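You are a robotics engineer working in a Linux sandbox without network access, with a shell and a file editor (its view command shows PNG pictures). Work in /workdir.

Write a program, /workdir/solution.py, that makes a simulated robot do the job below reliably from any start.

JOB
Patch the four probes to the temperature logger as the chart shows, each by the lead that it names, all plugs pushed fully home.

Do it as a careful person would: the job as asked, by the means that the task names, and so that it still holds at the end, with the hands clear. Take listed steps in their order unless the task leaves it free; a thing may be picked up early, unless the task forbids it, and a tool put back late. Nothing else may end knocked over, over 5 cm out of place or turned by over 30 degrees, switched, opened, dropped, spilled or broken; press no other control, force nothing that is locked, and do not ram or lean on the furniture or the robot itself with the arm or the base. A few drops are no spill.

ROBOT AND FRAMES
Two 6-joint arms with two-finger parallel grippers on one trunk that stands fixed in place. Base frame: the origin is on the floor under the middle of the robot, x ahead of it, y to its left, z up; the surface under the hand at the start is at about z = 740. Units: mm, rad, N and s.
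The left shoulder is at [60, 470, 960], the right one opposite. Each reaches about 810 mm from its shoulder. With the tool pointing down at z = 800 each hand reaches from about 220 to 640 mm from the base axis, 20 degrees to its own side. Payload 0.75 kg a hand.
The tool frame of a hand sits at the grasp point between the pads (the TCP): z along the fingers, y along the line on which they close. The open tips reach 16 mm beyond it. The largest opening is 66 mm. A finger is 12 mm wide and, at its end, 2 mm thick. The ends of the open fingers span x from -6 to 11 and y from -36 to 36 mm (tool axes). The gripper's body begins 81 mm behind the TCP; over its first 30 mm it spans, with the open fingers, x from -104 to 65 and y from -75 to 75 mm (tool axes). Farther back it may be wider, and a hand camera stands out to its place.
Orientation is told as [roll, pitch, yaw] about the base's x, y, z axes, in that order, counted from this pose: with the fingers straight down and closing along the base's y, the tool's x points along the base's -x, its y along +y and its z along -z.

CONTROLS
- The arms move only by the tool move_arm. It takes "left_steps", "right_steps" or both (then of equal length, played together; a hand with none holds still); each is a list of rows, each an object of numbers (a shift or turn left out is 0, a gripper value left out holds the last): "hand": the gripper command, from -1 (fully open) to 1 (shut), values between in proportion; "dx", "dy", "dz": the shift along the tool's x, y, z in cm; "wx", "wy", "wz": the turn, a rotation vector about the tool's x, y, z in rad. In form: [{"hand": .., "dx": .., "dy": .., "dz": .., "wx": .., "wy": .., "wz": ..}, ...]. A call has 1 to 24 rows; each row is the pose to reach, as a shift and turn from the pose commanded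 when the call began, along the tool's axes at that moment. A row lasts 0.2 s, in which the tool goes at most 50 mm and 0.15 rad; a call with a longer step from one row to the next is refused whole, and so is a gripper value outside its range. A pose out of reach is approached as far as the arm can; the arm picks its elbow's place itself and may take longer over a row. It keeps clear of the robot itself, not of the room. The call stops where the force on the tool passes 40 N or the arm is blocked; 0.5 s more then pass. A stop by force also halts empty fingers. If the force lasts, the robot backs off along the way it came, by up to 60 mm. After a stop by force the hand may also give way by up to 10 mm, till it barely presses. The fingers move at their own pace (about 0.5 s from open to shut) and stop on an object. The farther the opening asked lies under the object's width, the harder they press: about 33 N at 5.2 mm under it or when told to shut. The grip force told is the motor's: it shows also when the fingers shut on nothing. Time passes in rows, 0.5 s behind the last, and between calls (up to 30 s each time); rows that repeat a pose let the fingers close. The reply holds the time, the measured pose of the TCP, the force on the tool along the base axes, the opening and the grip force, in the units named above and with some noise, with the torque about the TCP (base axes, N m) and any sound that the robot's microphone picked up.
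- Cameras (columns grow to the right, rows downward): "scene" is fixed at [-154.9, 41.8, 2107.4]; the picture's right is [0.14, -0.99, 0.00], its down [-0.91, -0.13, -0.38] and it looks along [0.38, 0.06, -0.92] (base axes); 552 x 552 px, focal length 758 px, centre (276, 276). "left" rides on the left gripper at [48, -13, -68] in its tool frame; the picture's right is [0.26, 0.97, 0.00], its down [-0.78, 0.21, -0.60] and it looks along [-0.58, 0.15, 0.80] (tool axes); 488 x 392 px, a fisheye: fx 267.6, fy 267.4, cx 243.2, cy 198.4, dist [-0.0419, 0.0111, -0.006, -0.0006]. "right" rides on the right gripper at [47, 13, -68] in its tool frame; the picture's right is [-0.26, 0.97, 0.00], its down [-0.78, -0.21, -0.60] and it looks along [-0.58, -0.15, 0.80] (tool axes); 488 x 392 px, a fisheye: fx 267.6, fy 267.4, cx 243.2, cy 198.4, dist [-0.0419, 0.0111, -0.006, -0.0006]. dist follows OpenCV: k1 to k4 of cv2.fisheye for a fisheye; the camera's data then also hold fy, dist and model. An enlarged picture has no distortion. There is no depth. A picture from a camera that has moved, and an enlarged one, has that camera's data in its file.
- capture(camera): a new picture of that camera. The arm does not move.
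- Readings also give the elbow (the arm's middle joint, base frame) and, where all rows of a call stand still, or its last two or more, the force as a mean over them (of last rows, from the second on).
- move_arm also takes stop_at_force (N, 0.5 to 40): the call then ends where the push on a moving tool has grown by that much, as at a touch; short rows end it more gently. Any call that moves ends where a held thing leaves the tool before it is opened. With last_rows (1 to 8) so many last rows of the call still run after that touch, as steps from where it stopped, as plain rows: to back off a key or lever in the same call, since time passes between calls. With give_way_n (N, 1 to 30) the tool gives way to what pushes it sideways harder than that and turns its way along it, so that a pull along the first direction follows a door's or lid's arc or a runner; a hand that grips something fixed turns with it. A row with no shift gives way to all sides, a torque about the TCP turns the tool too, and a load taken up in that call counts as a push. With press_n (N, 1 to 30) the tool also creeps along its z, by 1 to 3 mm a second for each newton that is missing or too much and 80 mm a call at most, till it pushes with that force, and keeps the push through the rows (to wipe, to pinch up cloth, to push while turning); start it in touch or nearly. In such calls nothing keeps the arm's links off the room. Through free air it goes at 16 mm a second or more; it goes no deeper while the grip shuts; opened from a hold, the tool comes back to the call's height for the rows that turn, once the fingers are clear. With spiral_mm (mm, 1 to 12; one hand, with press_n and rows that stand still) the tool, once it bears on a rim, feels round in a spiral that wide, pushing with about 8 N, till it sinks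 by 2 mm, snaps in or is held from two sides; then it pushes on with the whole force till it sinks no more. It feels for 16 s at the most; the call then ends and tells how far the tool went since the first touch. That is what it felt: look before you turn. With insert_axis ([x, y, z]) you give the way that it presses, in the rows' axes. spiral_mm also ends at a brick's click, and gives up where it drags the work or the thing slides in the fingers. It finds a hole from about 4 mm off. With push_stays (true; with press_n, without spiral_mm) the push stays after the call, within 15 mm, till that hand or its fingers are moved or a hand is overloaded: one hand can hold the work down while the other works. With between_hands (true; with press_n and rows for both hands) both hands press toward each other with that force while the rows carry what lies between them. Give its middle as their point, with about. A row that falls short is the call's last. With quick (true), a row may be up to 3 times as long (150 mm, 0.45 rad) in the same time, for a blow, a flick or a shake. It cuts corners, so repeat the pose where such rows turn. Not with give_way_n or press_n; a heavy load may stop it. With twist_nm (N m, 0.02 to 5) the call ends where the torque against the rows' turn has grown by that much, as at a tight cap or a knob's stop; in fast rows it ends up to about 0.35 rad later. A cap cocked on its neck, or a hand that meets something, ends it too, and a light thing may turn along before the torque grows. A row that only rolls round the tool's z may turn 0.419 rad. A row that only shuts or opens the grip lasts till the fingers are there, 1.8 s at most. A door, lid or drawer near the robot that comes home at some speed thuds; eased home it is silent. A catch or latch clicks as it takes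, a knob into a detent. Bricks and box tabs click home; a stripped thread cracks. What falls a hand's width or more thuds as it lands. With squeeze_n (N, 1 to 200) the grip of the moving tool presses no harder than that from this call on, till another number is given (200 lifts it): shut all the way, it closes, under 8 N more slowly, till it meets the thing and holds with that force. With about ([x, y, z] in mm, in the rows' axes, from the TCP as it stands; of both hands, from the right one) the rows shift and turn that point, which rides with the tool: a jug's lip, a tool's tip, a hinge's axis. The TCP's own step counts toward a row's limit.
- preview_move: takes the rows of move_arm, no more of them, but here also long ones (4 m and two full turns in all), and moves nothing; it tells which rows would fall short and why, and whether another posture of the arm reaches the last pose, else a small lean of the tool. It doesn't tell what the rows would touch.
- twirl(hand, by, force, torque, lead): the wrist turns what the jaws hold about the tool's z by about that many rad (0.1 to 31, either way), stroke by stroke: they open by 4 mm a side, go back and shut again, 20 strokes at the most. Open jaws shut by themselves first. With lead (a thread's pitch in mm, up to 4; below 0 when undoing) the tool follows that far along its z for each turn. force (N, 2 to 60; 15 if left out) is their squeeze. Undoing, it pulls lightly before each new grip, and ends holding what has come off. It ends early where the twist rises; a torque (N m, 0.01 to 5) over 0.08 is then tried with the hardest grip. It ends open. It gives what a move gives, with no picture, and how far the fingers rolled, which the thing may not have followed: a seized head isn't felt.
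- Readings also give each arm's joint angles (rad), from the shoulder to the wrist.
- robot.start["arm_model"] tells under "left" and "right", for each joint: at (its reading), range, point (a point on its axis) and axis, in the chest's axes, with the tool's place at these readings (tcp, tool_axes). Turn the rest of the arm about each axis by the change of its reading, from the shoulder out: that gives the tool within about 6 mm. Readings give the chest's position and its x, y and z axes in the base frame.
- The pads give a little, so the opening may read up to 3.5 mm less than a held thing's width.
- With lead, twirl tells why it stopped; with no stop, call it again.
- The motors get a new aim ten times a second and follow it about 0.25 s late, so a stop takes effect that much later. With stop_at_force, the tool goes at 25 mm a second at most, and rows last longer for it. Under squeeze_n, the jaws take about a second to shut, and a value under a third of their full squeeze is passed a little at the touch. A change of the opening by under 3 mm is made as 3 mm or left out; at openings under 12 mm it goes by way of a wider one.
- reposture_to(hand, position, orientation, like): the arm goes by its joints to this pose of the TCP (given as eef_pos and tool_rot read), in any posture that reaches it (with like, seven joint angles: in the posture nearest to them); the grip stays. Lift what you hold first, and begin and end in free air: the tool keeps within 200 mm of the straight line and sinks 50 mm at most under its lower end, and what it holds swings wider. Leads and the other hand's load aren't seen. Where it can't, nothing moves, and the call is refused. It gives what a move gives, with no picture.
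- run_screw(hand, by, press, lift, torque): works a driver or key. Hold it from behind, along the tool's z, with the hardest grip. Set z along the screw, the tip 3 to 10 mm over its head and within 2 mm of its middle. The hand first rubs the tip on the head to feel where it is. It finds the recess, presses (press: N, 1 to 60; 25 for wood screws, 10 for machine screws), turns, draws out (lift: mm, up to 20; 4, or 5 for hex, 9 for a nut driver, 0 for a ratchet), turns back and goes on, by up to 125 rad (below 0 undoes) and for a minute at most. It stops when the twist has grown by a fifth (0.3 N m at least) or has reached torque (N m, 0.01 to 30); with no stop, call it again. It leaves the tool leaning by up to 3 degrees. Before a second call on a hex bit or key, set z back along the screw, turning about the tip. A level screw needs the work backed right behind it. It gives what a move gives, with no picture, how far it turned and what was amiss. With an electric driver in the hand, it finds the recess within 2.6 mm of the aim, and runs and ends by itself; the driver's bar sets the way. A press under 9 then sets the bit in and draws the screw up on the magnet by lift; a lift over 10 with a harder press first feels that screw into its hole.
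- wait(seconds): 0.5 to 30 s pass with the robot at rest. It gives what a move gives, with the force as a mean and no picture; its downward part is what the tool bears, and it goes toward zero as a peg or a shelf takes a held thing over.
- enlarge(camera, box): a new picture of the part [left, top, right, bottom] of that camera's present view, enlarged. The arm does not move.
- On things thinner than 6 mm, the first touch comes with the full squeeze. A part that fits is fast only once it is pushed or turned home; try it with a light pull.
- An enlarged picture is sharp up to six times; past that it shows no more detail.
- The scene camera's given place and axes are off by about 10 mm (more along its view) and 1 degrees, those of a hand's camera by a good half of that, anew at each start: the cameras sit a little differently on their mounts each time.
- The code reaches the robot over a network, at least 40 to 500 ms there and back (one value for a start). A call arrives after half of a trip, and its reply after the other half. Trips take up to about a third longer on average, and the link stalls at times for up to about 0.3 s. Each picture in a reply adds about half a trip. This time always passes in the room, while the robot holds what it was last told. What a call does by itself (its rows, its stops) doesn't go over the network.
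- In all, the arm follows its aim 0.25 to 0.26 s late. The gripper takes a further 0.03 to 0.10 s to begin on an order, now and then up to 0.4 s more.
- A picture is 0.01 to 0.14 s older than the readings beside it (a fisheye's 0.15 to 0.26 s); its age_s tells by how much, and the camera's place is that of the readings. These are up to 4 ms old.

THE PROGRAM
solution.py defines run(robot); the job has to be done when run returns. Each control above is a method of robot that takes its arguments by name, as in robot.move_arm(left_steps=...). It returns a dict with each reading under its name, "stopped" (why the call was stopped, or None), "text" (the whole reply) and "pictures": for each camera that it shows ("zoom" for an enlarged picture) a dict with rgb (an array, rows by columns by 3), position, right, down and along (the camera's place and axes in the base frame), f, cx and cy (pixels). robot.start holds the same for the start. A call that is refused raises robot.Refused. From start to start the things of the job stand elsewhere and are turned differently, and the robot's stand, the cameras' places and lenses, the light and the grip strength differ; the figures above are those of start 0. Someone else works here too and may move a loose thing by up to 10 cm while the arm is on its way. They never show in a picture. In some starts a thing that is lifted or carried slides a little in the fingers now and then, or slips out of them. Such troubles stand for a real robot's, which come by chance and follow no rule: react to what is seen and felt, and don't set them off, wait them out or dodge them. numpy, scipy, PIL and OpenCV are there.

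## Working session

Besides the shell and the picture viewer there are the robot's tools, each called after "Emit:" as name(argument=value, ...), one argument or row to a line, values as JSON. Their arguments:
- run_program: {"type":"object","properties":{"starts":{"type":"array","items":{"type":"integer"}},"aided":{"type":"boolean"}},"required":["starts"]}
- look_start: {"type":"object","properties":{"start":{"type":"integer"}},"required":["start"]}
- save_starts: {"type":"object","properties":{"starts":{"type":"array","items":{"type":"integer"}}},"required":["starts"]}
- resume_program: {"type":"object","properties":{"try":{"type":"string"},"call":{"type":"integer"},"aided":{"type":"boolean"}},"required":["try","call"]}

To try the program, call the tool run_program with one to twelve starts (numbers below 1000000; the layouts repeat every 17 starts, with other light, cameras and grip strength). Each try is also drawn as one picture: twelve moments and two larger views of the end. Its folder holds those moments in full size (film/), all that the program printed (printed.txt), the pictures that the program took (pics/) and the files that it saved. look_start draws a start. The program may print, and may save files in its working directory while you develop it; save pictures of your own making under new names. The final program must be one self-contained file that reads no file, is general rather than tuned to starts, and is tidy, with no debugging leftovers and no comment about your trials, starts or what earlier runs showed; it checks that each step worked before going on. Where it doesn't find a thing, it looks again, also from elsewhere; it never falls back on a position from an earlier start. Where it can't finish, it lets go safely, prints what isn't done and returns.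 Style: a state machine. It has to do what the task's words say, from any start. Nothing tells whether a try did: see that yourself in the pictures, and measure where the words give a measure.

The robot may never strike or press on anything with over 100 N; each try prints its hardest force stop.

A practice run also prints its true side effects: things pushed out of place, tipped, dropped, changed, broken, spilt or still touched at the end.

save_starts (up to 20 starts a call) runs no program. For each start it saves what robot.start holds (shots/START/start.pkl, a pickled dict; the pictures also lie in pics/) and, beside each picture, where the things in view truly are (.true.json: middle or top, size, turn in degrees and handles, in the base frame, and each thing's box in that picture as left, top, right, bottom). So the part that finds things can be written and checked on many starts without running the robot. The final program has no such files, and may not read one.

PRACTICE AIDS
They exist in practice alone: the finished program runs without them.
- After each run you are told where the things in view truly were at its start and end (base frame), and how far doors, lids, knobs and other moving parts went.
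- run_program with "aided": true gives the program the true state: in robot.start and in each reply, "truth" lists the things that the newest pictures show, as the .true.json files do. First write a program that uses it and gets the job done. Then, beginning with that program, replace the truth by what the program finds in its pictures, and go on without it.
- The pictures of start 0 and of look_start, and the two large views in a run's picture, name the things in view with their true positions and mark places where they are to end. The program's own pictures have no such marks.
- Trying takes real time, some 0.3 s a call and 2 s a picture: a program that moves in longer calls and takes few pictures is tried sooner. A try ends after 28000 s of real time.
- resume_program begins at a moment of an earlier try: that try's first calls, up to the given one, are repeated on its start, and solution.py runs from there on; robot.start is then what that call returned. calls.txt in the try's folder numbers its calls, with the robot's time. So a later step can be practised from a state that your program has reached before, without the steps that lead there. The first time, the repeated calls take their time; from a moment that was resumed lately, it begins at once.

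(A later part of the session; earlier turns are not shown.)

```bash
cd /workdir && wc -l runs/013_start3/debug.txt && sed -n '1,95p' runs/013_start3/debug.txt | cut -c1-170
```

```text
395 runs/013_start3/debug.txt
[0] CALIBRATE None
[2] fingers 1.0
[3] fingers 0.66
[3] SETBACK the right camera does not show the fingers clearly
[3] CALIBRATE None
[5] fingers 1.0
[6] fingers 0.8
[6] FIND_BOXES None
[9] box left True [477.4 216.5 785.2] 4.0
[13] box right False [476.6 -69.2 778.8] 4.0
[17] box left False [477.2 -74.9 782.9] 4.0
[21] box right True [476.1 220.7 776.7] 3.98
[22] READ_CHART None
[26] MEASURE_SOCKETS None
[28] socket the yellow plug for socket 1 of the probe box left 0.0 [6.7 7.8 4.2] [-1.8 -0.8 -0.1] 1.0 173
[30] socket the red plug for socket 2 of the probe box left 0.0 [5.8 7.2 2.1] [-1.7 -0.6  0.1] 1.0 253
[32] socket the blue plug for socket 3 of the probe box left 0.0 [5.2 6.4 0. ] [-1.7 -0.3  0.1] 1.0 246
[34] socket the green plug for socket 4 of the probe box left 0.0 [ 5.1  6.  -2. ] [-1.6  0.   0.2] 1.0 192
[37] socket the red plug for socket 1 of the logger right 0.05 [ 7.9 -0.7  2.4] [ 1.2  2.2 -0.5] 1.0 112
[39] socket the green plug for socket 2 of the logger right 0.0 [ 8.5 -1.6  3.6] [ 1.3  2.1 -0.6] 1.0 156
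[41] socket the yellow plug for socket 3 of the logger right 0.0 [ 9.2 -1.9  4.6] [ 1.3  2.  -0.7] 1.0 153
[43] socket the blue plug for socket 4 of the logger right 0.0 [ 9.9 -2.3  5.8] [ 1.4  2.  -0.6] 1.0 101
[44] SURVEY None
[49] seen [('y', 1, array([342., 228., 750.])), ('y', -1, array([ 325., -286.,  744.])), ('r', 1, array([338., 375., 750.])), ('r', -1, array([ 245., -134.,  744.])), ('b
[49] PICK None
[52] lying [385.1 328.5 741.1] [ 0.8  0.9 93.4] 0.89 1.0
[52] grip [ 0.5  0.  -4.1] [ -0.    0.  -20.1] 25.0 0.0 92.74
[54] lying [385.7 331.7 742.5] [-0.9 -0.1 93.1] 0.84 1.0
[57] lying [386.1 332.2 744. ] [-1.   0.1 93.2] 0.8 1.0
[58] at [ 1.4  0.2 -2. ] [-0.2 -2.5  8.5]
[59] at [ 1.3  0.2 -1.9] [-0.6 -1.7 11.1]
[60] gap 13.3
[60] PICK the blue plug for socket 3 of the probe box
[63] lying [ 418.8 -216.1  741. ] [ -2.3  -1.7 -88.1] 0.9 1.0
[63] grip [ 0.5  0.  -0.1] [ -0.   17.2 -20.1] 27.07 1.98 61.06
[65] lying [ 420.5 -216.5  743.2] [ -2.7  -2.1 -88.6] 0.88 1.0
[68] lying [ 421.4 -216.1  744.5] [ -1.7  -1.8 -88.4] 0.86 1.0
[69] at [-0.9 -2.8 -3.6] [-10.7  -7.2  10.8]
[70] at [-0.7 -2.2 -3.5] [-11.2  -3.7  20. ]
[71] gap 15.6
[71] LIFT the blue plug for socket 4 of the logger
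[72] BRING the blue plug for socket 4 of the logger
[73] held [-3.4  0.5 14.1] [-3.   3.  20.5] 0.46 1.0
[74] held [-2.3 -0.3 17.8] [-3.2 -0.8 18.3] 0.54 1.0
[75] ALIGN the blue plug for socket 3 of the probe box
[76] held [-2.9  0.4 13.6] [-2.5  3.1 17.9] 0.61 1.0
[78] held [-3.   0.5 13.8] [-2.7  3.  17.6] 0.82 1.0
[78] ring [0.1 0.6 0.4] 0.95 57 tip [-20.1  -1.6  -0.3] [-1.  -0.3  0.1] F [-4.1  3.   0.8]
[80] held [-3.   0.5 13.9] [-2.7  3.  17.5] 0.71 1.0
[80] ring [ 0.2 -0.3  0.2] 0.97 38 tip [-8.8  1.4 -0.4] [-0.   0.2 -0.1] F [-4.7  4.3  1.2]
[82] held [-3.   0.4 13.7] [-2.6  3.1 17.8] 0.78 1.0
[82] ring [0.1 0.3 0.2] 0.97 31 tip [-3.2  1.2 -0.4] [-0.3  0.3  0.2] F [-5.   4.1  1.8]
[84] held [-2.9  0.4 13.7] [-2.6  3.1 17.7] 0.71 1.0
[84] ring [-0.1  0.1 -0.1] 0.96 28 tip [-2.5  0.9  0.6] [ 0.1 -0.1  0.1] F [-5.3  4.1  1.3]
[86] held [-2.9  0.4 13.6] [-2.5  3.1 17.8] 0.77 1.0
[86] ring [-0.2 -0.4 -0.3] 0.97 30 tip [-3.1  0.8  0.5] [-0.2  0.1  0.4] F [-2.4  3.3  1.5]
[88] held [-2.9  0.4 13.7] [-2.6  3.1 17.7] 0.67 1.0
[88] ring [0.1 0.2 0.2] 0.94 31 tip [-2.5  0.2  0.5] [-0.1 -0.1  0.2] F [-2.1  2.9  1.8]
[88] PUSH the blue plug for socket 3 of the probe box
[89] press 3 1 [3.3 1.4 1.1] [-6.7  3.2  1.5] None None
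[90] press 6.31 3 [ 4.7  0.5 -0.8] [-8.8  3.   1.3] None None
[91] press 7.71 6 [ 5.6  0.9 -0.8] [-12.6   4.4  -0.2] None None
[92] press 8.6 10 [ 7.5  0.9 -0.8] [-15.3   4.7   0.2] None None
[93] press 10.0 14 [ 8.3  0.8 -0.8] [-20.7   4.5  -2.5] None None
[94] press 10.0 18 [ 9.   1.  -0.7] [-22.9   4.6  -2.6] None None
[95] press 10.0 22 [12.7  1.2 -0.6] [-22.4   1.8  -5.7] snap None
[96] press 12.69 0 [12.3  0.7 -0.8] [-0.3 -0.3 -0.5] None None
[97] held [-2.8  0.5 13.9] [-2.4  2.9 20.2] 0.76 0.99
[97] ring [0.1 0.1 0.2] 1.0 21 tip [12.1  0.7 -2.3] [-0.5  2.3  0.1] F [-0.3 -0.3 -0.5]
[97] RELEASE the blue plug for socket 3 of the probe box
[100] seat fit 0.84 [ 0.  -1.1 -0.2]
[100] seated 10.28
[101] BRING None
[102] held [-2.6 -0.5 18.1] [-3.6 -1.  17.9] 0.5 1.0
[103] ALIGN the blue plug for socket 4 of the logger
[104] held [-2.  -0.2 17.2] [-2.8 -0.3 18.6] 0.61 1.0
[106] held [-2.2 -0.3 17.4] [-3.  -0.5 18.3] 0.68 1.0
[106] ring [0.6 0.8 0.8] 1.0 42 tip [-20.4   0.1   1.6] [ 0.7 -0.1  0.2] F [-5.6 -4.9  2.8]
[108] held [-2.1 -0.2 17.4] [-2.9 -0.5 18.6] 0.67 1.0
[108] ring [-0.1  0.  -0.1] 1.0 37 tip [-10.7   0.6  -0.5] [0.4 0.5 0.1] F [-5.7 -5.1  1.9]
[110] held [-2.1 -0.2 17.3] [-2.8 -0.4 18.6] 0.72 1.0
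[110] ring [0.1 0.2 0.1] 1.0 28 tip [-4.3  0.8  0. ] [ 0.3  0.3 -0.1] F [-4.8 -5.5  1.2]
[110] PUSH the blue plug for socket 4 of the logger
[111] press 3 1 [ 1.9  0.  -0.5] [-7.8 -5.9  2.4] None None
[112] press 4.94 3 [ 3.2  0.1 -0.4] [-7.9 -3.6  4.6] None None
[113] press 6.24 6 [ 4.2  0.2 -0.4] [-13.8  -6.4   4. ] None None
[114] press 7.2 10 [ 6.   0.2 -0.5] [-16.8  -6.6   2.8] None None
[115] press 8.96 14 [10.9  0.3 -0.5] [-18.5  -4.3  -0.4] snap None
[116] press 10.9 0 [10.7  0.2 -0.4] [1.6 1.5 3.2] None None
[117] held [-2.  -0.2 17.2] [-2.7 -0.4 17.7] 0.73 0.89
[117] ring [0.3 0.3 0.3] 1.0 9 tip [10.6  0.4  0.2] [ 0.8 -1.   0.4] F [1.6 1.5 3.2]
[117] RELEASE the blue plug for socket 4 of the logger
[120] seat fit 0.88 [-0.7  1.2 -0.9]
[120] seated 9.49
[121] BRING None
```

View /workdir/runs/013_start3/film.png

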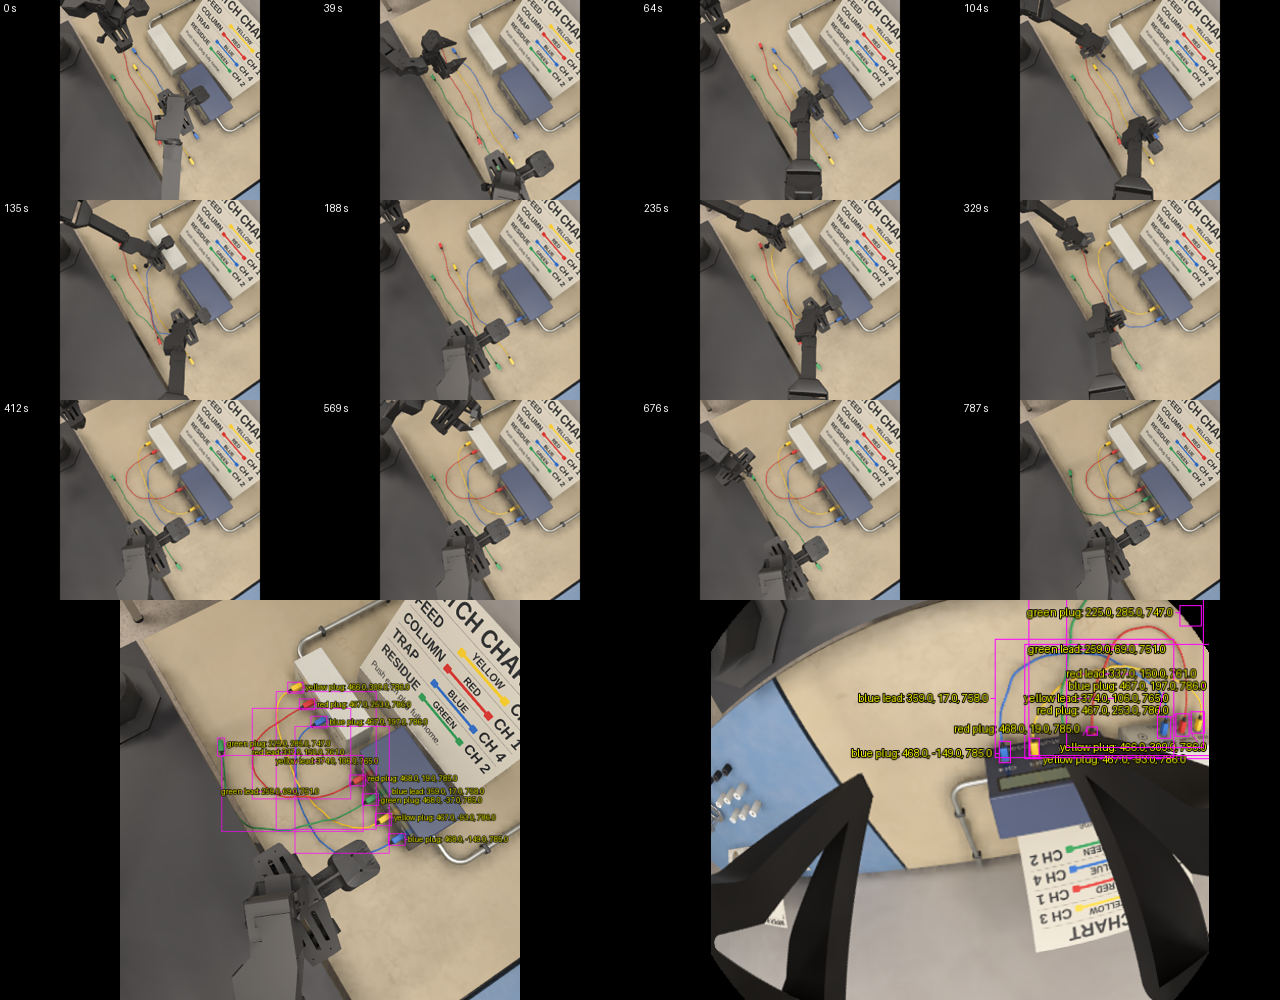

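```bash
cd /workdir && ls src dev runs && wc -l src/* && cat src/_head.py src/a_geometry.py src/b_kinematics.py src/c_models.py
```

```text
dev:
__pycache__
base.py
build.py
core.py
exp1.py
exp2.py
exp3.py
exp4.py
exp5.py
ffit.pkl
fingers.py
fingers2.py
fobs.pkl
fric.py
fric2.py
layouts.pkl
logger.py
metro.py
mont.py
plugcal.py
ringcal.py
stiff.py
t1.py
t10.py
t2.py
t3.py
t4.py
t5.py
t6.py
t7.py
t8.py
t9.py

runs:
002_start7
003_start0
004_start0
005_start0
005_start1
005_start2
005_start3
005_start4
005_start5
005_start6
005_start7
005_start8
006_start10
006_start11
006_start12
006_start13
006_start14
006_start15
006_start16
006_start9
007_start0
008_start0
009_start0
010_start0
011_start0
011_start11
012_start1
012_start10
012_start12
012_start13
012_start2
012_start3
012_start4
012_start5
012_start6
012_start7
012_start8
012_start9
013_start3

src:
_head.py
a_geometry.py
b_kinematics.py
c_models.py
d_arm.py
e_vision.py
f_chart.py
g_plan.py
z_run.py
   15 src/_head.py
  190 src/a_geometry.py
   63 src/b_kinematics.py
  151 src/c_models.py
  167 src/d_arm.py
  236 src/e_vision.py
   80 src/f_chart.py
  130 src/g_plan.py
  553 src/z_run.py
 1585 total
"""Patch four probes to a temperature logger as the chart shows.

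The hand cameras find the boxes, the chart and the leads. Both hands take a lead by its plugs, carry
it to its sockets and push each plug in till it snaps. The job runs as a state machine (class Job).
"""
from collections import namedtuple
from enum import Enum, auto
from itertools import permutations, product

import cv2
import numpy as np
from numpy.linalg import inv, norm
from scipy.ndimage import map_coordinates
from scipy.spatial import cKDTree
from scipy.spatial.transform import Rotation
# --------------------------------------------------------------------------- geometry

X, Y, Z = np.eye(3)
GREY = np.ones(3) / 3


def unit(v):
    v = np.asarray(v, float)
    return v / np.maximum(np.linalg.norm(v, axis=-1, keepdims=True), 1e-9)


def frame(place=(0, 0, 0), axes=np.eye(3)):
    """A pose as a 4 x 4 matrix."""
    pose = np.eye(4)
    pose[:3, :3], pose[:3, 3] = axes, place
    return pose


def turn(rotvec):
    return frame(axes=cv2.Rodrigues(np.asarray(rotvec, float))[0])


def rotvec(pose):
    return Rotation.from_matrix(pose[:3, :3]).as_rotvec()


def nudge(six):
    """The pose that turns by six[:3] and shifts by six[3:]."""
    return frame(six[3:]) @ turn(six[:3])


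def apply(pose, points):
    return np.asarray(points, float) @ pose[:3, :3].T + pose[:3, 3]


def gap_between(a, b):
    """Distance and angle between two poses."""
    return norm(a[:3, 3] - b[:3, 3]), norm(rotvec(inv(a) @ b))


def raised(pose, height):
    return frame(height * Z) @ pose


def heading(pose):
    return np.arctan2(pose[1, 0], pose[0, 0])


def wrapped(angle, about=0.0):
    """The same angle, within half a turn of another."""
    return (angle - about + np.pi) % (2 * np.pi) - np.pi + about


def grid(*ranges):
    return np.stack(np.meshgrid(*ranges, indexing="ij"), -1).reshape(-1, len(ranges))


# --------------------------------------------------------------------------- pictures

class View:
    """A picture and the pose of its camera; fix corrects that pose in the camera's own axes."""

    def __init__(self, picture, fix=np.eye(4)):
        axes = np.stack([picture[key] for key in ("right", "down", "along")], 1)
        self.pose = frame(picture["position"], Rotation.from_matrix(axes).as_matrix()) @ fix
        self.focal = np.array([picture["f"], picture.get("fy", picture["f"])])
        self.centre = np.array([picture["cx"], picture["cy"]]) - 0.5
        self.dist = picture.get("dist") if picture.get("model") == "fisheye" else None
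        self.rgb = np.asarray(picture.get("rgb", np.zeros((1, 1, 3))), np.float32)

    @property
    def eye(self):
        return self.pose[:3, 3]

    def project(self, points):
        local = (np.asarray(points, float) - self.eye) @ self.pose[:3, :3]
        if self.dist is None:
            flat = local[..., :2] / np.maximum(local[..., 2:], 1e-3)
        else:
            radius = np.maximum(norm(local[..., :2], axis=-1, keepdims=True), 1e-9)
            angle = np.minimum(np.arctan2(radius, local[..., 2:]), 1.5)
            bent = angle * (1 + sum(k * angle ** (2 * i + 2) for i, k in enumerate(self.dist)))
            flat = local[..., :2] * bent / radius
        return flat * self.focal + self.centre

    def rays(self, pixels):
        """Directions through pixels of an enlarged (undistorted) picture."""
        flat = (np.asarray(pixels, float) - self.centre) / self.focal
        return unit(np.concatenate([flat, np.ones_like(flat[..., :1])], -1)) @ self.pose[:3, :3].T

    def holds(self, pixels, margin=1.0):
        size = np.array(self.rgb.shape[1::-1]) - 1
        return np.all((pixels >= margin) & (pixels <= size - margin), -1)


def sample(image, pixels):
    """Bilinear values of a colour image."""
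    where = [pixels[..., 1], pixels[..., 0]]
    return np.stack([map_coordinates(image[..., k], where, order=1, mode="nearest") for k in range(3)], -1)


def smooth(image, sigma):
    return cv2.GaussianBlur(np.ascontiguousarray(image, np.float32), (0, 0), sigma)


# An outline is an array of samples, each a point, a tangent, the way in which the picture rises
# across the edge, and the mix of red, green and blue that rises.

def edge(start, end, count, towards, mix=GREY):
    points = start + np.linspace(0, 1, count)[:, None] * (end - start)
    return np.stack(np.broadcast_arrays(points, unit(end - start), towards, mix), 1)


def ring(centre, radius, outward, count, mix=GREY):
    """A circle about the x axis; the picture rises outward (1) or inward (-1)."""
    angles = np.arange(count) * 2 * np.pi / count
    spokes = np.outer(np.cos(angles), Y) + np.outer(np.sin(angles), Z)
    return np.stack(np.broadcast_arrays(centre + radius * spokes, np.cross(X, spokes), outward * spokes, mix), 1)


def project_outline(view, pose, outline):
    """Pixels of an outline, and there the unit normals that point to its brighter side."""
    points, tangents, towards = outline[:, 0], outline[:, 1], outline[:, 2]
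    pixels, ahead, beside = view.project(apply(pose, [points, points + 0.1 * tangents, points + 0.1 * towards]))
    normals = unit((ahead - pixels)[:, ::-1] * [1, -1])
    return pixels, normals * np.sign(np.sum(normals * (beside - pixels), 1))[:, None]


def find_edges(image, pixels, normals, mixes, reach):
    """Along each normal, the offset to the best rising edge and its steepness."""
    steps = np.arange(-np.ceil(reach) - 1.5, np.ceil(reach) + 1.6, 0.5)
    profile = np.sum(sample(image, pixels[:, None] + steps[:, None] * normals[:, None]) * mixes[:, None], -1)
    slope, steps = profile[:, 2:] - profile[:, :-2], steps[1:-1]
    inner = slope[:, 1:-1]
    peak = (inner >= slope[:, :-2]) & (inner >= slope[:, 2:])
    best = np.argmax(np.where(peak, inner, 0) * np.exp(-0.5 * (steps[1:-1] / reach) ** 2), 1)
    rows = np.arange(len(best))
    before, at, after = (slope[rows, best + k] for k in range(3))
    shift = np.clip(0.5 * (before - after) / np.minimum(before - 2 * at + after, -1e-6), -1, 1)
    return steps[best + 1] + 0.5 * shift, np.where(peak[rows, best], at, 0)


Fit = namedtuple("Fit", "pose found sigma")


def fit_outline(view, image, outline_at, guess, pivot, spread, reaches, start=None, faint=0.25):
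    """Move a model till its outline lies on the image's edges.

    The pose may differ from guess by about spread (turns, then shifts, in the pivot's axes).
    Returns the pose, which outline samples met an edge, and the spread that is left.
    """
    spread = np.asarray(spread, float)
    relative = inv(pivot) @ guess
    offset = np.eye(4) if start is None else inv(pivot) @ start @ inv(relative)
    six = np.r_[rotvec(offset), offset[:3, 3]]
    steps = np.diag([1e-4] * 3 + [1e-2] * 3)
    for reach in reaches:
        pose = pivot @ nudge(six) @ relative
        outline = outline_at(pose)
        if len(outline) < 8:
            return Fit(pose, np.zeros(1, bool), spread)
        pixels, normals = project_outline(view, pose, outline)
        offsets, steepness = find_edges(image, pixels, normals, outline[:, 3], reach)
        steepness *= view.holds(pixels, 3)
        usable = steepness > max(faint * np.percentile(steepness, 85), 1.0)
        targets = np.sum(pixels * normals, 1) + offsets

        def misses(value):
            moved = apply(pivot @ nudge(value) @ relative, outline[:, 0])
            return np.sum(view.project(moved) * normals, 1) - targets

        for scale in (reach, reach / 2, reach / 3, reach / 3):
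            miss = misses(six)
            slopes = np.stack([(misses(six + step) - miss) / step.sum() for step in steps], 1)
            weights = usable / (1 + (miss / scale) ** 2) ** 2 / (0.8 + 0.4 * reach) ** 2
            normal = slopes.T @ (slopes * weights[:, None]) + np.diag(spread ** -2.0)
            six = six - np.linalg.solve(normal, slopes.T @ (weights * miss) + six / spread ** 2)
    found = usable & (np.abs(misses(six)) < 1.0)
    return Fit(pivot @ nudge(six) @ relative, found, np.sqrt(np.diag(inv(normal))))


def best_shift(view, image, outline, pose, shifts, width):
    """Of some shifts in the base frame, the one that lays the outline on the best edges: score and pose."""
    _, normals = project_outline(view, pose, outline)
    pixels = view.project(apply(pose, outline[:, 0]) + shifts[:, None])
    soft = smooth(image, 0.6 * width)
    rise = sample(soft, pixels + width * normals) - sample(soft, pixels - width * normals)
    rise = np.sum(rise * outline[:, 3], -1)
    scores = np.mean(np.sign(rise) * np.sqrt(np.abs(rise)) * view.holds(pixels), 1)
    return scores.max(), frame(shifts[np.argmax(scores)]) @ pose
# --------------------------------------------------------------------------- kinematics

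DOWN = np.diag([-1.0, 1.0, -1.0])       # the tool's axes with the fingers straight down
MOVING = [0, 1, 3, 4, 5, 6]             # the third of the seven joint readings is a dummy


class Linkage:
    """Forward and inverse kinematics of one arm, from the model that the robot gives."""

    def __init__(self, model, chest):
        self.rest = np.array(model["at"])[MOVING]
        self.limits = np.array(model["range"])[MOVING]
        self.points = apply(chest, model["point"])[MOVING]
        self.axes = unit(np.array(model["axis"])[MOVING] @ chest[:3, :3].T)
        self.tool = chest @ frame(model["tcp"], Rotation.from_matrix(np.transpose(model["tool_axes"])).as_matrix())

    def forward(self, joints):
        """The tool's pose, and how it turns and shifts with each joint."""
        chain, points, axes = np.eye(4), [], []
        for point, axis, change in zip(self.points, self.axes, joints - self.rest):
            points.append(apply(chain, point))
            axes.append(chain[:3, :3] @ axis)
            link = turn(axis * change)
            link[:3, 3] = point - link[:3, :3] @ point
            chain = chain @ link
        pose = chain @ self.tool
        return pose, np.vstack([np.transpose(axes), np.cross(axes, pose[:3, 3] - points).T])

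    def solve(self, pose):
        """Joint angles for a pose with the elbow up and the wrist bent down; None out of reach."""
        shoulder, elbow, wrist = self.points[[1, 2, 4]]
        upper, fore = norm(elbow - shoulder), norm(wrist - elbow)
        reach = apply(pose @ inv(self.tool), wrist) - shoulder
        span = norm(reach)
        if not abs(upper - fore) + 1 < span < upper + fore - 1:
            return None

        def bearing(v):
            return np.arctan2(v[1], v[0])

        def dip(v):
            return np.arctan2(norm(v[:2]), v[2])

        def opposite(a, b, c):
            return np.arccos((a * a + b * b - c * c) / (2 * a * b))

        joints = self.rest.copy()
        joints[0] += self.axes[0, 2] * (bearing(reach) - bearing(wrist - shoulder))
        for sign, v in ((1, reach), (-1, wrist - shoulder)):
            joints[1] += sign * (dip(v) - opposite(upper, norm(v), fore))
            joints[2] -= sign * opposite(upper, fore, norm(v))
        joints[3:] = 0
        straight, slopes = self.forward(joints)
        roll, bend = slopes[:3, 3], slopes[:3, 4]
        basis = np.stack([np.cross(bend, roll), bend, roll], 1)
        rest = basis.T @ pose[:3, :3] @ straight[:3, :3].T @ basis
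        joints[3:] = (np.arctan2(rest[1, 2], rest[0, 2]), np.arccos(np.clip(rest[2, 2], -1, 1)),
                      np.arctan2(rest[2, 1], -rest[2, 0]) * np.sign(slopes[:3, 5] @ roll))
        return joints

    def slack(self, joints):
        """The least angle that any joint has left to the end of its range."""
        return min(np.min(joints - self.limits[:, 0]), np.min(self.limits[:, 1] - joints))
# --------------------------------------------------------------------------- the things and their outlines

TABLE_Z = 740.0
TIP_Z = 16.0                            # the fingertips, in the tool frame
FULL_GAP = 66.0
PLUG_HALF = np.array([15.0, 7.0, 7.0])  # a plug's body; its x points along the pin
PLUG_ROUND = 2.5
PIN_LENGTH = 10.0
BOOT_LENGTH = 10.0                      # the black sleeve where the cord leaves the body
BOOT_RADII = (3.05, 4.8)
CORD_RADIUS = 2.0
PITCH = 56.0                            # from socket to socket
SOCKET_Z = 42.0
RING_RADII = (3.25, 9.15, 10.6)          # the hole, the bright ring and the dark rim round it

# A lead's look against the grey-balanced table: its hue, how vivid it is at the least (blue has to
# outdo the logger), and the mix of red, green and blue that shows its edges.
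Look = namedtuple("Look", "hue vivid mix")
COLOURS = {"red": Look(0, 1.0, X - Y), "yellow": Look(87, 1.0, Y - Z),
           "green": Look(158, 1.0, Y - X), "blue": Look(245, 1.5, Z - X)}


def finger_outline(gap):
    """The edges of both fingertips as the hand's camera sees them, in the tool frame."""
    parts = []
    for side in (1, -1):
        flip = np.array([1, side, 1])
        near, far = np.array([5.44, gap / 2, TIP_Z]), np.array([-4.35, gap / 2, TIP_Z])
        outer, inner = np.array([0.204, 0.435, -1]), np.array([-0.352, 0.096, -1])
        corner = near + 1.93 * Y
        parts += [edge((corner + 2 * outer) * flip, (corner + 16 * outer) * flip, 14, X + Z),
                  edge((near - 1.5 * X) * flip, (far + 1.5 * X) * flip, 10, (Z - Y) * flip),
                  edge((far + 2 * inner) * flip, (far + 24 * inner) * flip, 14, (-X - Y) * flip)]
    return np.concatenate(parts)


def behind_fingers(points, eye, gap, margin):
    """Which points (tool frame) the fingers hide from the eye."""
    depths = np.arange(0.0, 72.0, 1.5)
    share = (TIP_Z - depths - eye[2]) / np.maximum(points[:, 2:] - eye[2], 1e-3)
    x, y = (eye[k] + share * (points[:, k:k + 1] - eye[k]) for k in (0, 1))
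    y = np.abs(y) - gap / 2
    inside = ((share < 1) & (x > -4.35 - 0.352 * depths - margin) & (x < 5.44 + 0.21 * depths + margin)
              & (y > 0.096 * depths - margin) & (y < 2 + 0.44 * depths + margin))
    return inside.any(1)


def gripper_hull(gap):
    """Points on the outside of the fingers, their rail, the cameras and the wrist, in the tool frame."""
    depths = np.arange(0.0, 97.0, 8.0)
    width = gap / 2 + np.minimum(2 + 0.42 * depths, 26)
    edges = np.maximum(-4.4 - 0.352 * depths, -26), np.minimum(5.5 + 0.21 * depths, 22)
    fingers = [np.stack([x, side * width, TIP_Z - depths], 1) for x in edges for side in (1, -1)]
    return np.concatenate(fingers + [grid([-25, 32], np.arange(-75, 76, 15), [-81, -95, -108]),
                                     grid([-104, -80, -55], [-24, 0, 24], [-92, -128]),
                                     grid([45, 65], [-25, 0, 25], [-58, -85]),
                                     grid([-32, 32], [-36, 36], [-130, -165, -200])])


def behind_block(points, eye, low, high):
    """Which points an upright block, given by two corners, hides from the eye."""
    sight = points - eye
    sight = np.where(np.abs(sight) < 1e-6, 1e-6, sight)
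    first, second = (low - eye) / sight, (high - eye) / sight
    enter, leave = np.minimum(first, second).max(1), np.maximum(first, second).min(1)
    return (enter < leave) & (enter < 1) & (leave > 0)


def behind_plug(points, eye, margin):
    """Which points (plug frame) a plug's body hides from the eye."""
    return behind_block(points, eye, -PLUG_HALF - margin, PLUG_HALF + margin)


def behind_rod(points, eye, xs, radii):
    """Which points (plug frame) a round part on the plug's axis hides from the eye."""
    share = np.linspace(0.6, 0.995, 80)[:, None]
    spots = eye + share * (points - eye)[:, None]
    radius = np.interp(spots[..., 0], xs, radii, left=0, right=0)
    return np.any(norm(spots[..., 1:], axis=-1) < radius, 1)


def plug_outline(eye, colour):
    """The silhouette of a plug's rounded body and of its boot, from an eye in the plug's frame."""
    mix = COLOURS[colour].mix
    core, body = PLUG_HALF - PLUG_ROUND, []
    for k, axis in enumerate(np.eye(3)):
        others = [i for i in range(3) if i != k]
        for signs in grid((1, -1), (1, -1)):
            middle = np.zeros(3)
            middle[others] = signs * core[others]
            sight = (eye - middle) * (1 - axis)
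            lean = min(PLUG_ROUND / norm(sight), 1.0)
            for way in (1, -1):
                normal = lean * unit(sight) + way * np.sqrt(1 - lean ** 2) * np.cross(axis, unit(sight))
                if np.all(normal[others] * signs >= 0):
                    touch = middle + PLUG_ROUND * normal
                    body.append(edge(touch - core[k] * axis, touch + core[k] * axis, int(3 * core[k]), -normal, mix))
    body = np.concatenate(body)
    base, end = -PLUG_HALF[0], -PLUG_HALF[0] - BOOT_LENGTH
    body = body[~behind_rod(body[:, 0], eye, (end, base), np.add(BOOT_RADII, 0.7))]

    sight = unit(eye * (1 - X))
    boot = []
    for way in (1, -1):
        lean = BOOT_RADII[1] / norm(eye[1:])
        slope = (BOOT_RADII[1] - BOOT_RADII[0]) / BOOT_LENGTH
        lean = np.clip(lean + slope * (eye[0] - base) / norm(eye[1:]), -1, 1)
        normal = lean * sight + way * np.sqrt(1 - lean ** 2) * np.cross(X, sight)
        boot.append(edge(end * X + BOOT_RADII[0] * normal, base * X + BOOT_RADII[1] * normal, 14, normal)[1:-4])
    boot = np.concatenate(boot)
    parts = [body, boot[~behind_plug(boot[:, 0], eye, 0.3)]]
    if eye[0] < base - 10:
        collar = ring(base * X, BOOT_RADII[1], 1, 48, mix)
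        rim = ring(end * X, BOOT_RADII[0], 1, 48)
        clear = np.abs(rim[:, 0] @ np.cross(X, sight)) > CORD_RADIUS
        parts += [collar[collar[:, 2] @ sight > 0.3], rim[clear & (rim[:, 2] @ sight < 0)]]
    return np.concatenate(parts)


def socket_place(index):
    """A socket in its box's frame: x into the face, y to the left, z up, from the middle of the row."""
    return (1.5 - index) * PITCH * Y


def socket_outline(index, pale_face):
    centre = socket_place(index)
    rings = [ring(centre, RING_RADII[0], 1, 16), ring(centre, RING_RADII[1], -1, 40)]
    return np.concatenate(rings + [ring(centre, RING_RADII[2], 1, 40)] * pale_face)


class Box:
    """The pale probe box or the dark logger; its pose is that of the middle of its row of sockets."""

    def __init__(self, pose, pale):
        self.pose, self.pale = pose, pale
        depth, height = (80, 95) if pale else (120, 130)
        self.low, self.high = np.array([0, -122, -SOCKET_Z - 30]), np.array([depth, 122, height - SOCKET_Z])

    def socket(self, index):
        return self.pose @ frame(socket_place(index))

    def hides(self, points, eye, margin=0.0):
        """Which points the box hides, with its face put forward by a margin."""
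        to_box = inv(self.pose)
        return behind_block(apply(to_box, points), apply(to_box, eye), self.low - margin * X, self.high)

    def distances(self, points):
        """How far points are from the box; below 0 inside it."""
        local = apply(inv(self.pose), points)
        outside = np.maximum(self.low - local, local - self.high)
        return norm(np.maximum(outside, 0), axis=-1) + np.minimum(outside.max(-1), 0)
```

```bash
cd /workdir && cat src/d_arm.py src/g_plan.py
```

```text
# --------------------------------------------------------------------------- the arms

ROW_KEYS = ("dx", "dy", "dz", "wx", "wy", "wz")
DEAD_BAND = np.array([7.0, 7.5, 7.5, 3.0, 3.0, 6.0]) / 1000     # rad that a joint lags by friction
LAG_FADES = 22.0                                                # s in which a joint creeps after its aim
STIFFNESS = np.array([80.0, 200, 200, 50, 110, 20]) * 1000      # N mm per rad


class Setback(Exception):
    """A step did not work; the state machine decides how to go on."""


def tool_pose(place, yaw=0.0, tilt=0.0, roll=0.0):
    """Fingers down, then tilted forward, rolled about the forward line and turned about the vertical."""
    return frame(place) @ turn(yaw * Z) @ turn(roll * X) @ turn(-tilt * Y) @ frame(axes=DOWN)


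def play(plans, gap=None, **options):
    """Command equally long lists of poses, a row each, for one arm or both. Returns the last reply."""
    arms = list(plans)
    for first in range(0, len(plans[arms[0]]), 24):
        parts = {arm: plans[arm][first:first + 24] for arm in arms}
        reply = arms[0].robot.move_arm(**{f"{arm.name}_steps": arm.rows(parts[arm], gap) for arm in arms}, **options)
        for arm in arms:
            arm.moved(reply, parts[arm][-1])
        if reply["stopped"]:
            break
    return reply


def go(routes, gap=None, step=40.0):
    """Move one arm or both through free air, by way of equally many poses."""
    plans = {arm: [arm.aim] for arm in routes}
    for ends in zip(*routes.values()):
        legs = [(arm, plans[arm][-1], end) for arm, end in zip(routes, ends)]
        count = max(len(arm.path(start, end, step)) for arm, start, end in legs)
        for arm, start, end in legs:
            plans[arm] += arm.path(start, end, step, count)
    count = max(map(len, plans.values())) + 1
    reply = play({arm: (aims + aims[-1:] * count)[1:count] for arm, aims in plans.items()}, gap)
    if reply["stopped"]:
        raise Setback(f"a move was stopped ({reply['stopped']})")


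class Arm:
    """One arm with its gripper and camera. Poses are in the base frame as this arm reads it."""

    def __init__(self, robot, name):
        self.robot, self.name, self.side = robot, name, 1 if name == "left" else -1
        start = robot.start
        chest = frame(start["chest position"], np.transpose(start["chest axes"]))
        self.linkage = Linkage(start["arm_model"][name], chest)
        self.read(start)
        self.aim, self.lag = self.pose, np.zeros(6)
        self.lens = {key: value for key, value in start["pictures"][name].items() if key != "rgb"}
        self.lens_size = np.array(start["pictures"][name]["rgb"].shape[1::-1])
        self.mount = inv(self.pose) @ View(self.lens).pose
        self.fix = np.eye(4)                # how the camera truly sits on its mount
        self.balance = np.ones(3)           # gains that turn the table grey
        self.boxes = {}                     # by their paleness, where this arm has seen them

    @property
    def table(self):
        """The table's height as this arm reads it."""
        return self.boxes[self.side > 0].pose[2, 3] - SOCKET_Z

    def clearance(self, points):
        return min(box.distances(points).min() for box in self.boxes.values())

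    def read(self, reply):
        def value(key):
            return np.array(reply[f"{self.name}_{key}"], float)

        self.pose = frame(value("eef_pos"), Rotation.from_euler("xyz", value("tool_rot")).as_matrix() @ DOWN)
        self.gap, self.force, self.time = float(value("finger_gap")), value("ft_force"), reply["t"]

    def rows(self, aims, gap):
        steps = [inv(self.aim) @ aim for aim in aims]
        hand = {} if gap is None else {"hand": float(np.clip(1 - 2 * gap / FULL_GAP, -1, 1))}
        return [dict(zip(ROW_KEYS, map(float, np.r_[step[:3, 3] / 10, rotvec(step)])), **hand) for step in steps]

    def moved(self, reply, aim):
        """Take in a move's readings, and reckon how far each joint now lags behind its aim."""
        poses, then = [self.aim, aim, self.pose], self.time
        self.read(reply)
        joints = [self.linkage.solve(pose) for pose in poses + [self.pose]]
        self.aim = self.pose if reply["stopped"] else aim
        if reply["stopped"] or any(angles is None for angles in joints):
            self.lag = np.zeros(6)
            return
        asked, made = joints[1] - joints[0], joints[3] - joints[2]
        lag = self.lag * np.exp(-max(self.time - then - 3, 0) / LAG_FADES) + asked - made
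        self.lag = np.where(np.abs(made) > 3 * DEAD_BAND, np.sign(made), np.clip(lag / DEAD_BAND, -1, 1)) * DEAD_BAND

    def angles(self, pose):
        joints = self.linkage.solve(pose)
        if joints is None:
            raise Setback("a pose is out of reach")
        return joints

    def ease(self, pose):
        """The least angle that a pose leaves to a joint's stop or a straight wrist; below 0 out of reach."""
        joints = self.linkage.solve(pose)
        return -1.0 if joints is None else min(self.linkage.slack(joints), joints[4] - 0.2)

    def path(self, start, end, step, count=1):
        """Rows along a straight line; the tool turns the way its joints would take it."""
        first, last = self.angles(start), self.angles(end)
        distance, angle = gap_between(start, end)
        count = int(np.ceil(max(distance / step, angle / 0.11, np.abs(last - first).max() / 0.2, count)))
        while True:
            aims = [start]
            for share in np.arange(1, count) / count:
                between = self.linkage.forward(first + share * (last - first))[0]
                aims.append(frame(start[:3, 3] + share * (end - start)[:3, 3], between[:3, :3]))
            aims.append(end)
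            if all(gap_between(a, b)[1] < 0.14 for a, b in zip(aims, aims[1:])):
                return aims[1:]
            count += 2

    def go(self, *poses, gap=None, step=40.0):
        go({self: poses}, gap, step)

    def shift_aim(self, change, step=8.0):
        """Move the aim of each joint by an angle."""
        aim = self.angles(self.aim)
        end = self.linkage.forward(aim + change)[0] @ inv(self.linkage.forward(aim)[0]) @ self.aim
        return play({self: self.path(self.aim, end, step) + [end]})

    def creep(self, target, point=np.zeros(3)):
        """A short, exact move of a point of the tool: each joint's aim leads by what friction holds back."""
        now, wanted = self.angles(self.pose), self.angles(target)
        _, slopes = self.linkage.forward(now)
        lever = self.pose[:3, :3] @ point
        effect = (wanted - now) * norm(slopes[3:] + np.cross(slopes[:3].T, lever).T, axis=0)
        lead = 0.8 * DEAD_BAND * np.clip(effect / 0.5, -1, 1)
        reply = self.shift_aim(wanted - now + lead - self.lag)
        if reply["stopped"]:
            raise Setback(f"a move was stopped ({reply['stopped']})")

    def yielding(self, force, point):
        """How far the joints' aims must lead for a point of the tool to push with a force."""
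        _, slopes = self.linkage.forward(self.angles(self.pose))
        return slopes.T @ np.r_[np.cross(self.pose[:3, :3] @ point, force), force] / STIFFNESS

    def set_gap(self, gap, **options):
        play({self: [self.aim] * 2}, gap, **options)

    def look(self, points, margin=0.0):
        """An enlarged picture of the given points and a margin (mm) round them."""
        camera = View(self.lens)
        camera.pose = self.pose @ self.mount @ self.fix
        points = np.reshape(points, (-1, 3))
        pixels = camera.project(points)
        pad = margin * camera.focal[0] / norm(points - camera.eye, axis=1, keepdims=True)
        low = np.clip((pixels - pad).min(0), 0, self.lens_size - 60)
        return self.enlarge(np.r_[low, np.clip((pixels + pad).max(0), low + 60, self.lens_size)])

    def enlarge(self, box):
        """A picture of this hand's camera with the table's tint taken out; .tool is the tool's pose in it."""
        reply = self.robot.enlarge(camera=self.name, box=[int(side) for side in box])
        view = View(reply["pictures"]["zoom"], self.fix)
        view.tool, view.gap = view.pose @ inv(self.mount @ self.fix), self.gap
        tint = table_tint(view, self.boxes.values())
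        self.balance = self.balance if tint is None else tint
        view.rgb = view.rgb * self.balance.astype(np.float32)
        return view
# --------------------------------------------------------------------------- planning grips and places

TILT = 0.35                 # the hand leans back from the pin by this much, to stay clear of the box's face
PIN_TIP = (PLUG_HALF[0] + PIN_LENGTH) * X
EASE = 0.08                 # rad that a planned pose must leave to every joint
HOVER = 100.0               # mm back along the fingers from where a plug is looked at first

Grip = namedtuple("Grip", "tool gap flipped cost")      # tool: the hand's pose in the levelled plug's frame


def grip_pose(along=0.0, deep=3.3, tilt=TILT, roll=0.0, yaw=0.0):
    """The hand in a plug's frame, with the fingertips deep (mm) past the plug's axis."""
    return (frame(along * X) @ turn(yaw * Z) @ turn(roll * X) @ tool_pose(-deep * Z, 0, tilt)
            @ frame([-0.5, 0, -TIP_Z]))


def grip_figures(held):
    """For a plug's pose in the tool: how far along it the fingertips are, how deep, and the hand's tilt."""
    along = apply(inv(held), [0.5, 0, TIP_Z])[0]
    return np.array([along, TIP_Z - held[2, 3] - along * held[2, 0], np.arcsin(held[2, 0])])


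def well_held(held):
    along, deep, tilt = grip_figures(held)
    return -11.5 < along < 7 and deep > -1.5 and 0.17 < tilt < 0.7


def between_pads(held):
    """Where a plug comes to lie in the tool when the pads close on it."""
    across = Y * np.sign(held[1, 1])
    pin = unit(held[:3, 0] * (1 - Y))
    return frame(held[:3, 3] * (1 - Y), np.stack([pin, across, np.cross(pin, across)], 1))


def backed(tool, distance):
    return tool @ frame(-distance * Z)


def levelled(plug):
    return frame(plug[:3, 3]) @ turn(heading(plug) * Z)


def before(socket, standoff, roll=0.0):
    """The pose of a plug whose tip stands off a socket by so many mm."""
    return socket @ frame(-PIN_TIP - standoff * X) @ turn(roll * X)


def insertion_roll(arm, socket, held):
    """The least roll about the pin with which an arm can push a held plug home; None if there is none."""
    for roll in sorted(np.arange(-0.7, 0.71, 0.05), key=abs):
        tools = [raised(before(socket, standoff, roll), up) @ inv(held) for standoff, up in ((25, 45), (-22, 0))]
        if all(arm.ease(tool) > EASE for tool in tools):
            return roll
    return None


def unwound(arm, tool, yaw):
    """Whether the wrist gets from the heading 0 to a pose by turning through yaw, not the other way round."""
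    straight = arm.linkage.solve(tool_pose(tool[:3, 3]))
    return straight is None or abs(arm.angles(tool)[5] - straight[5] - arm.side * yaw) < 2.5


def plan_grip(arm, plug, side, clutter=np.zeros((0, 3)), shun=()):
    """The best grip on a lying plug; side is 1 for a lead's left end. None if it is out of reach.

    clutter holds the points of other leads, shun the grips that have failed.
    """
    yaw = wrapped(heading(plug), side * np.pi / 2)
    level = levelled(plug)
    clutter = apply(inv(level), clutter) * [1, 1, 0]
    near = arm.clearance(plug[None, :3, 3]) < 130
    choices = []
    for flipped, skew, tilt, roll in product((0, 1), (0, -0.25, 0.25), (TILT, 0.24, 0.5),
                                             np.arange(-0.6, 0.61, 0.1) if near else (0, -0.2, 0.2, -0.4, 0.4)):
        cost = 12 * flipped + 8 * abs(skew) + 10 * abs(tilt - TILT) + 3 * abs(roll) + 12 * roll ** 2
        choices.append((cost, flipped, skew - side * np.pi * flipped, tilt, roll))
    best = None
    for base, flipped, skew, tilt, roll in sorted(choices):
        if best and base >= best.cost:
            break
        tool = level @ grip_pose(0, 2, tilt, roll, skew)
        if min(arm.ease(tool), arm.ease(backed(tool, 50))) < EASE or not unwound(arm, tool, yaw + skew):
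            continue
        width = 14 + 7 * abs(np.sin(roll)) + 10 * abs(np.sin(skew))
        for along, spare, high in product((0, -4, 4, -8), (11, 6), (False, True)):
            gap = width + spare
            sink = (gap / 2) * abs(np.sin(roll)) + 5 * np.sin(tilt) + (4.7 if high else 1.0)
            grip = grip_pose(along * (1 - 2 * flipped), (PLUG_HALF[2] - sink) / np.cos(roll), tilt, roll, skew)
            x, y, _ = apply(turn(-skew * Z), clutter - apply(grip, TIP_Z * Z)).T
            under = np.sum((np.abs(x) < 7) & (np.abs(y) < gap / 2 + 3.5))
            hull = gripper_hull(gap)
            wanted = np.clip(0.15 * (TIP_Z - hull[:, 2]), 1, 12)
            squeeze = max(np.max(wanted - box.distances(apply(level @ grip, hull))) for box in arm.boxes.values())
            cost = (base + 0.12 * abs(along) + 0.15 * (11 - spare) + high * (2 + 20 * abs(roll))
                    + min(under, 120) * (0.03 if high else 0.15) + 1.5 * max(squeeze, 0)
                    + 3 * sum(np.exp(-norm((level @ grip - failed)[:3, 3]) / 4) for failed in shun))
            if best is None or cost < best.cost:
                best = Grip(grip, gap, bool(flipped), cost)
    return best


def first_easy(arm, poses):
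    """The first of some poses that an arm reaches with ease."""
    for pose in poses:
        if arm.ease(pose) > EASE:
            return pose
    raise Setback("a pose is out of reach")


def lookout(arm, place, tilt):
    """A pose for a picture, drawn toward the arm's shoulder as far as need be."""
    homeward = np.array([200, arm.side * 380, place[2]]) - place
    return first_easy(arm, (tool_pose(place + share * homeward, 0, tilt) for share in np.arange(0, 1.01, 0.1)))


def free_spot(arm, held, side, taker, anchor, clutter):
    """Where an arm can lay a held plug so that the taker can grip it well; anchor is the lead's other end."""
    here, nearest = (arm.pose @ held)[:3, 3], cKDTree(clutter[:, :2]) if len(clutter) else None
    face = min(box.pose[0, 3] for box in arm.boxes.values())
    spots = grid(face - np.arange(100, 221, 15), here[1] + np.arange(-300, 301, 15), [arm.table + PLUG_HALF[2]])
    room = np.minimum(nearest.query(spots[:, :2])[0], 35) if nearest else np.full(len(spots), 35)
    costs = norm(spots - here, axis=1) / 100 + (35 - room) / 6 + np.maximum(norm(spots - anchor, axis=1) - 490, 0)
    for spot in spots[np.argsort(costs)]:
        away = np.arctan2(*(spot - anchor)[1::-1])
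        for yaw in sorted(side * np.radians([80, 55, 30]), key=lambda yaw: abs(wrapped(yaw - away))):
            plug = frame(spot) @ turn(yaw * Z)
            if (min(arm.ease(raised(plug @ inv(held), up)) for up in (0, 60)) > EASE
                    and min(taker.ease(backed(plug @ grip_pose(), back)) for back in (0, HOVER)) > 2 * EASE):
                return plug
    raise Setback("there is no free place to lay a plug down")
```

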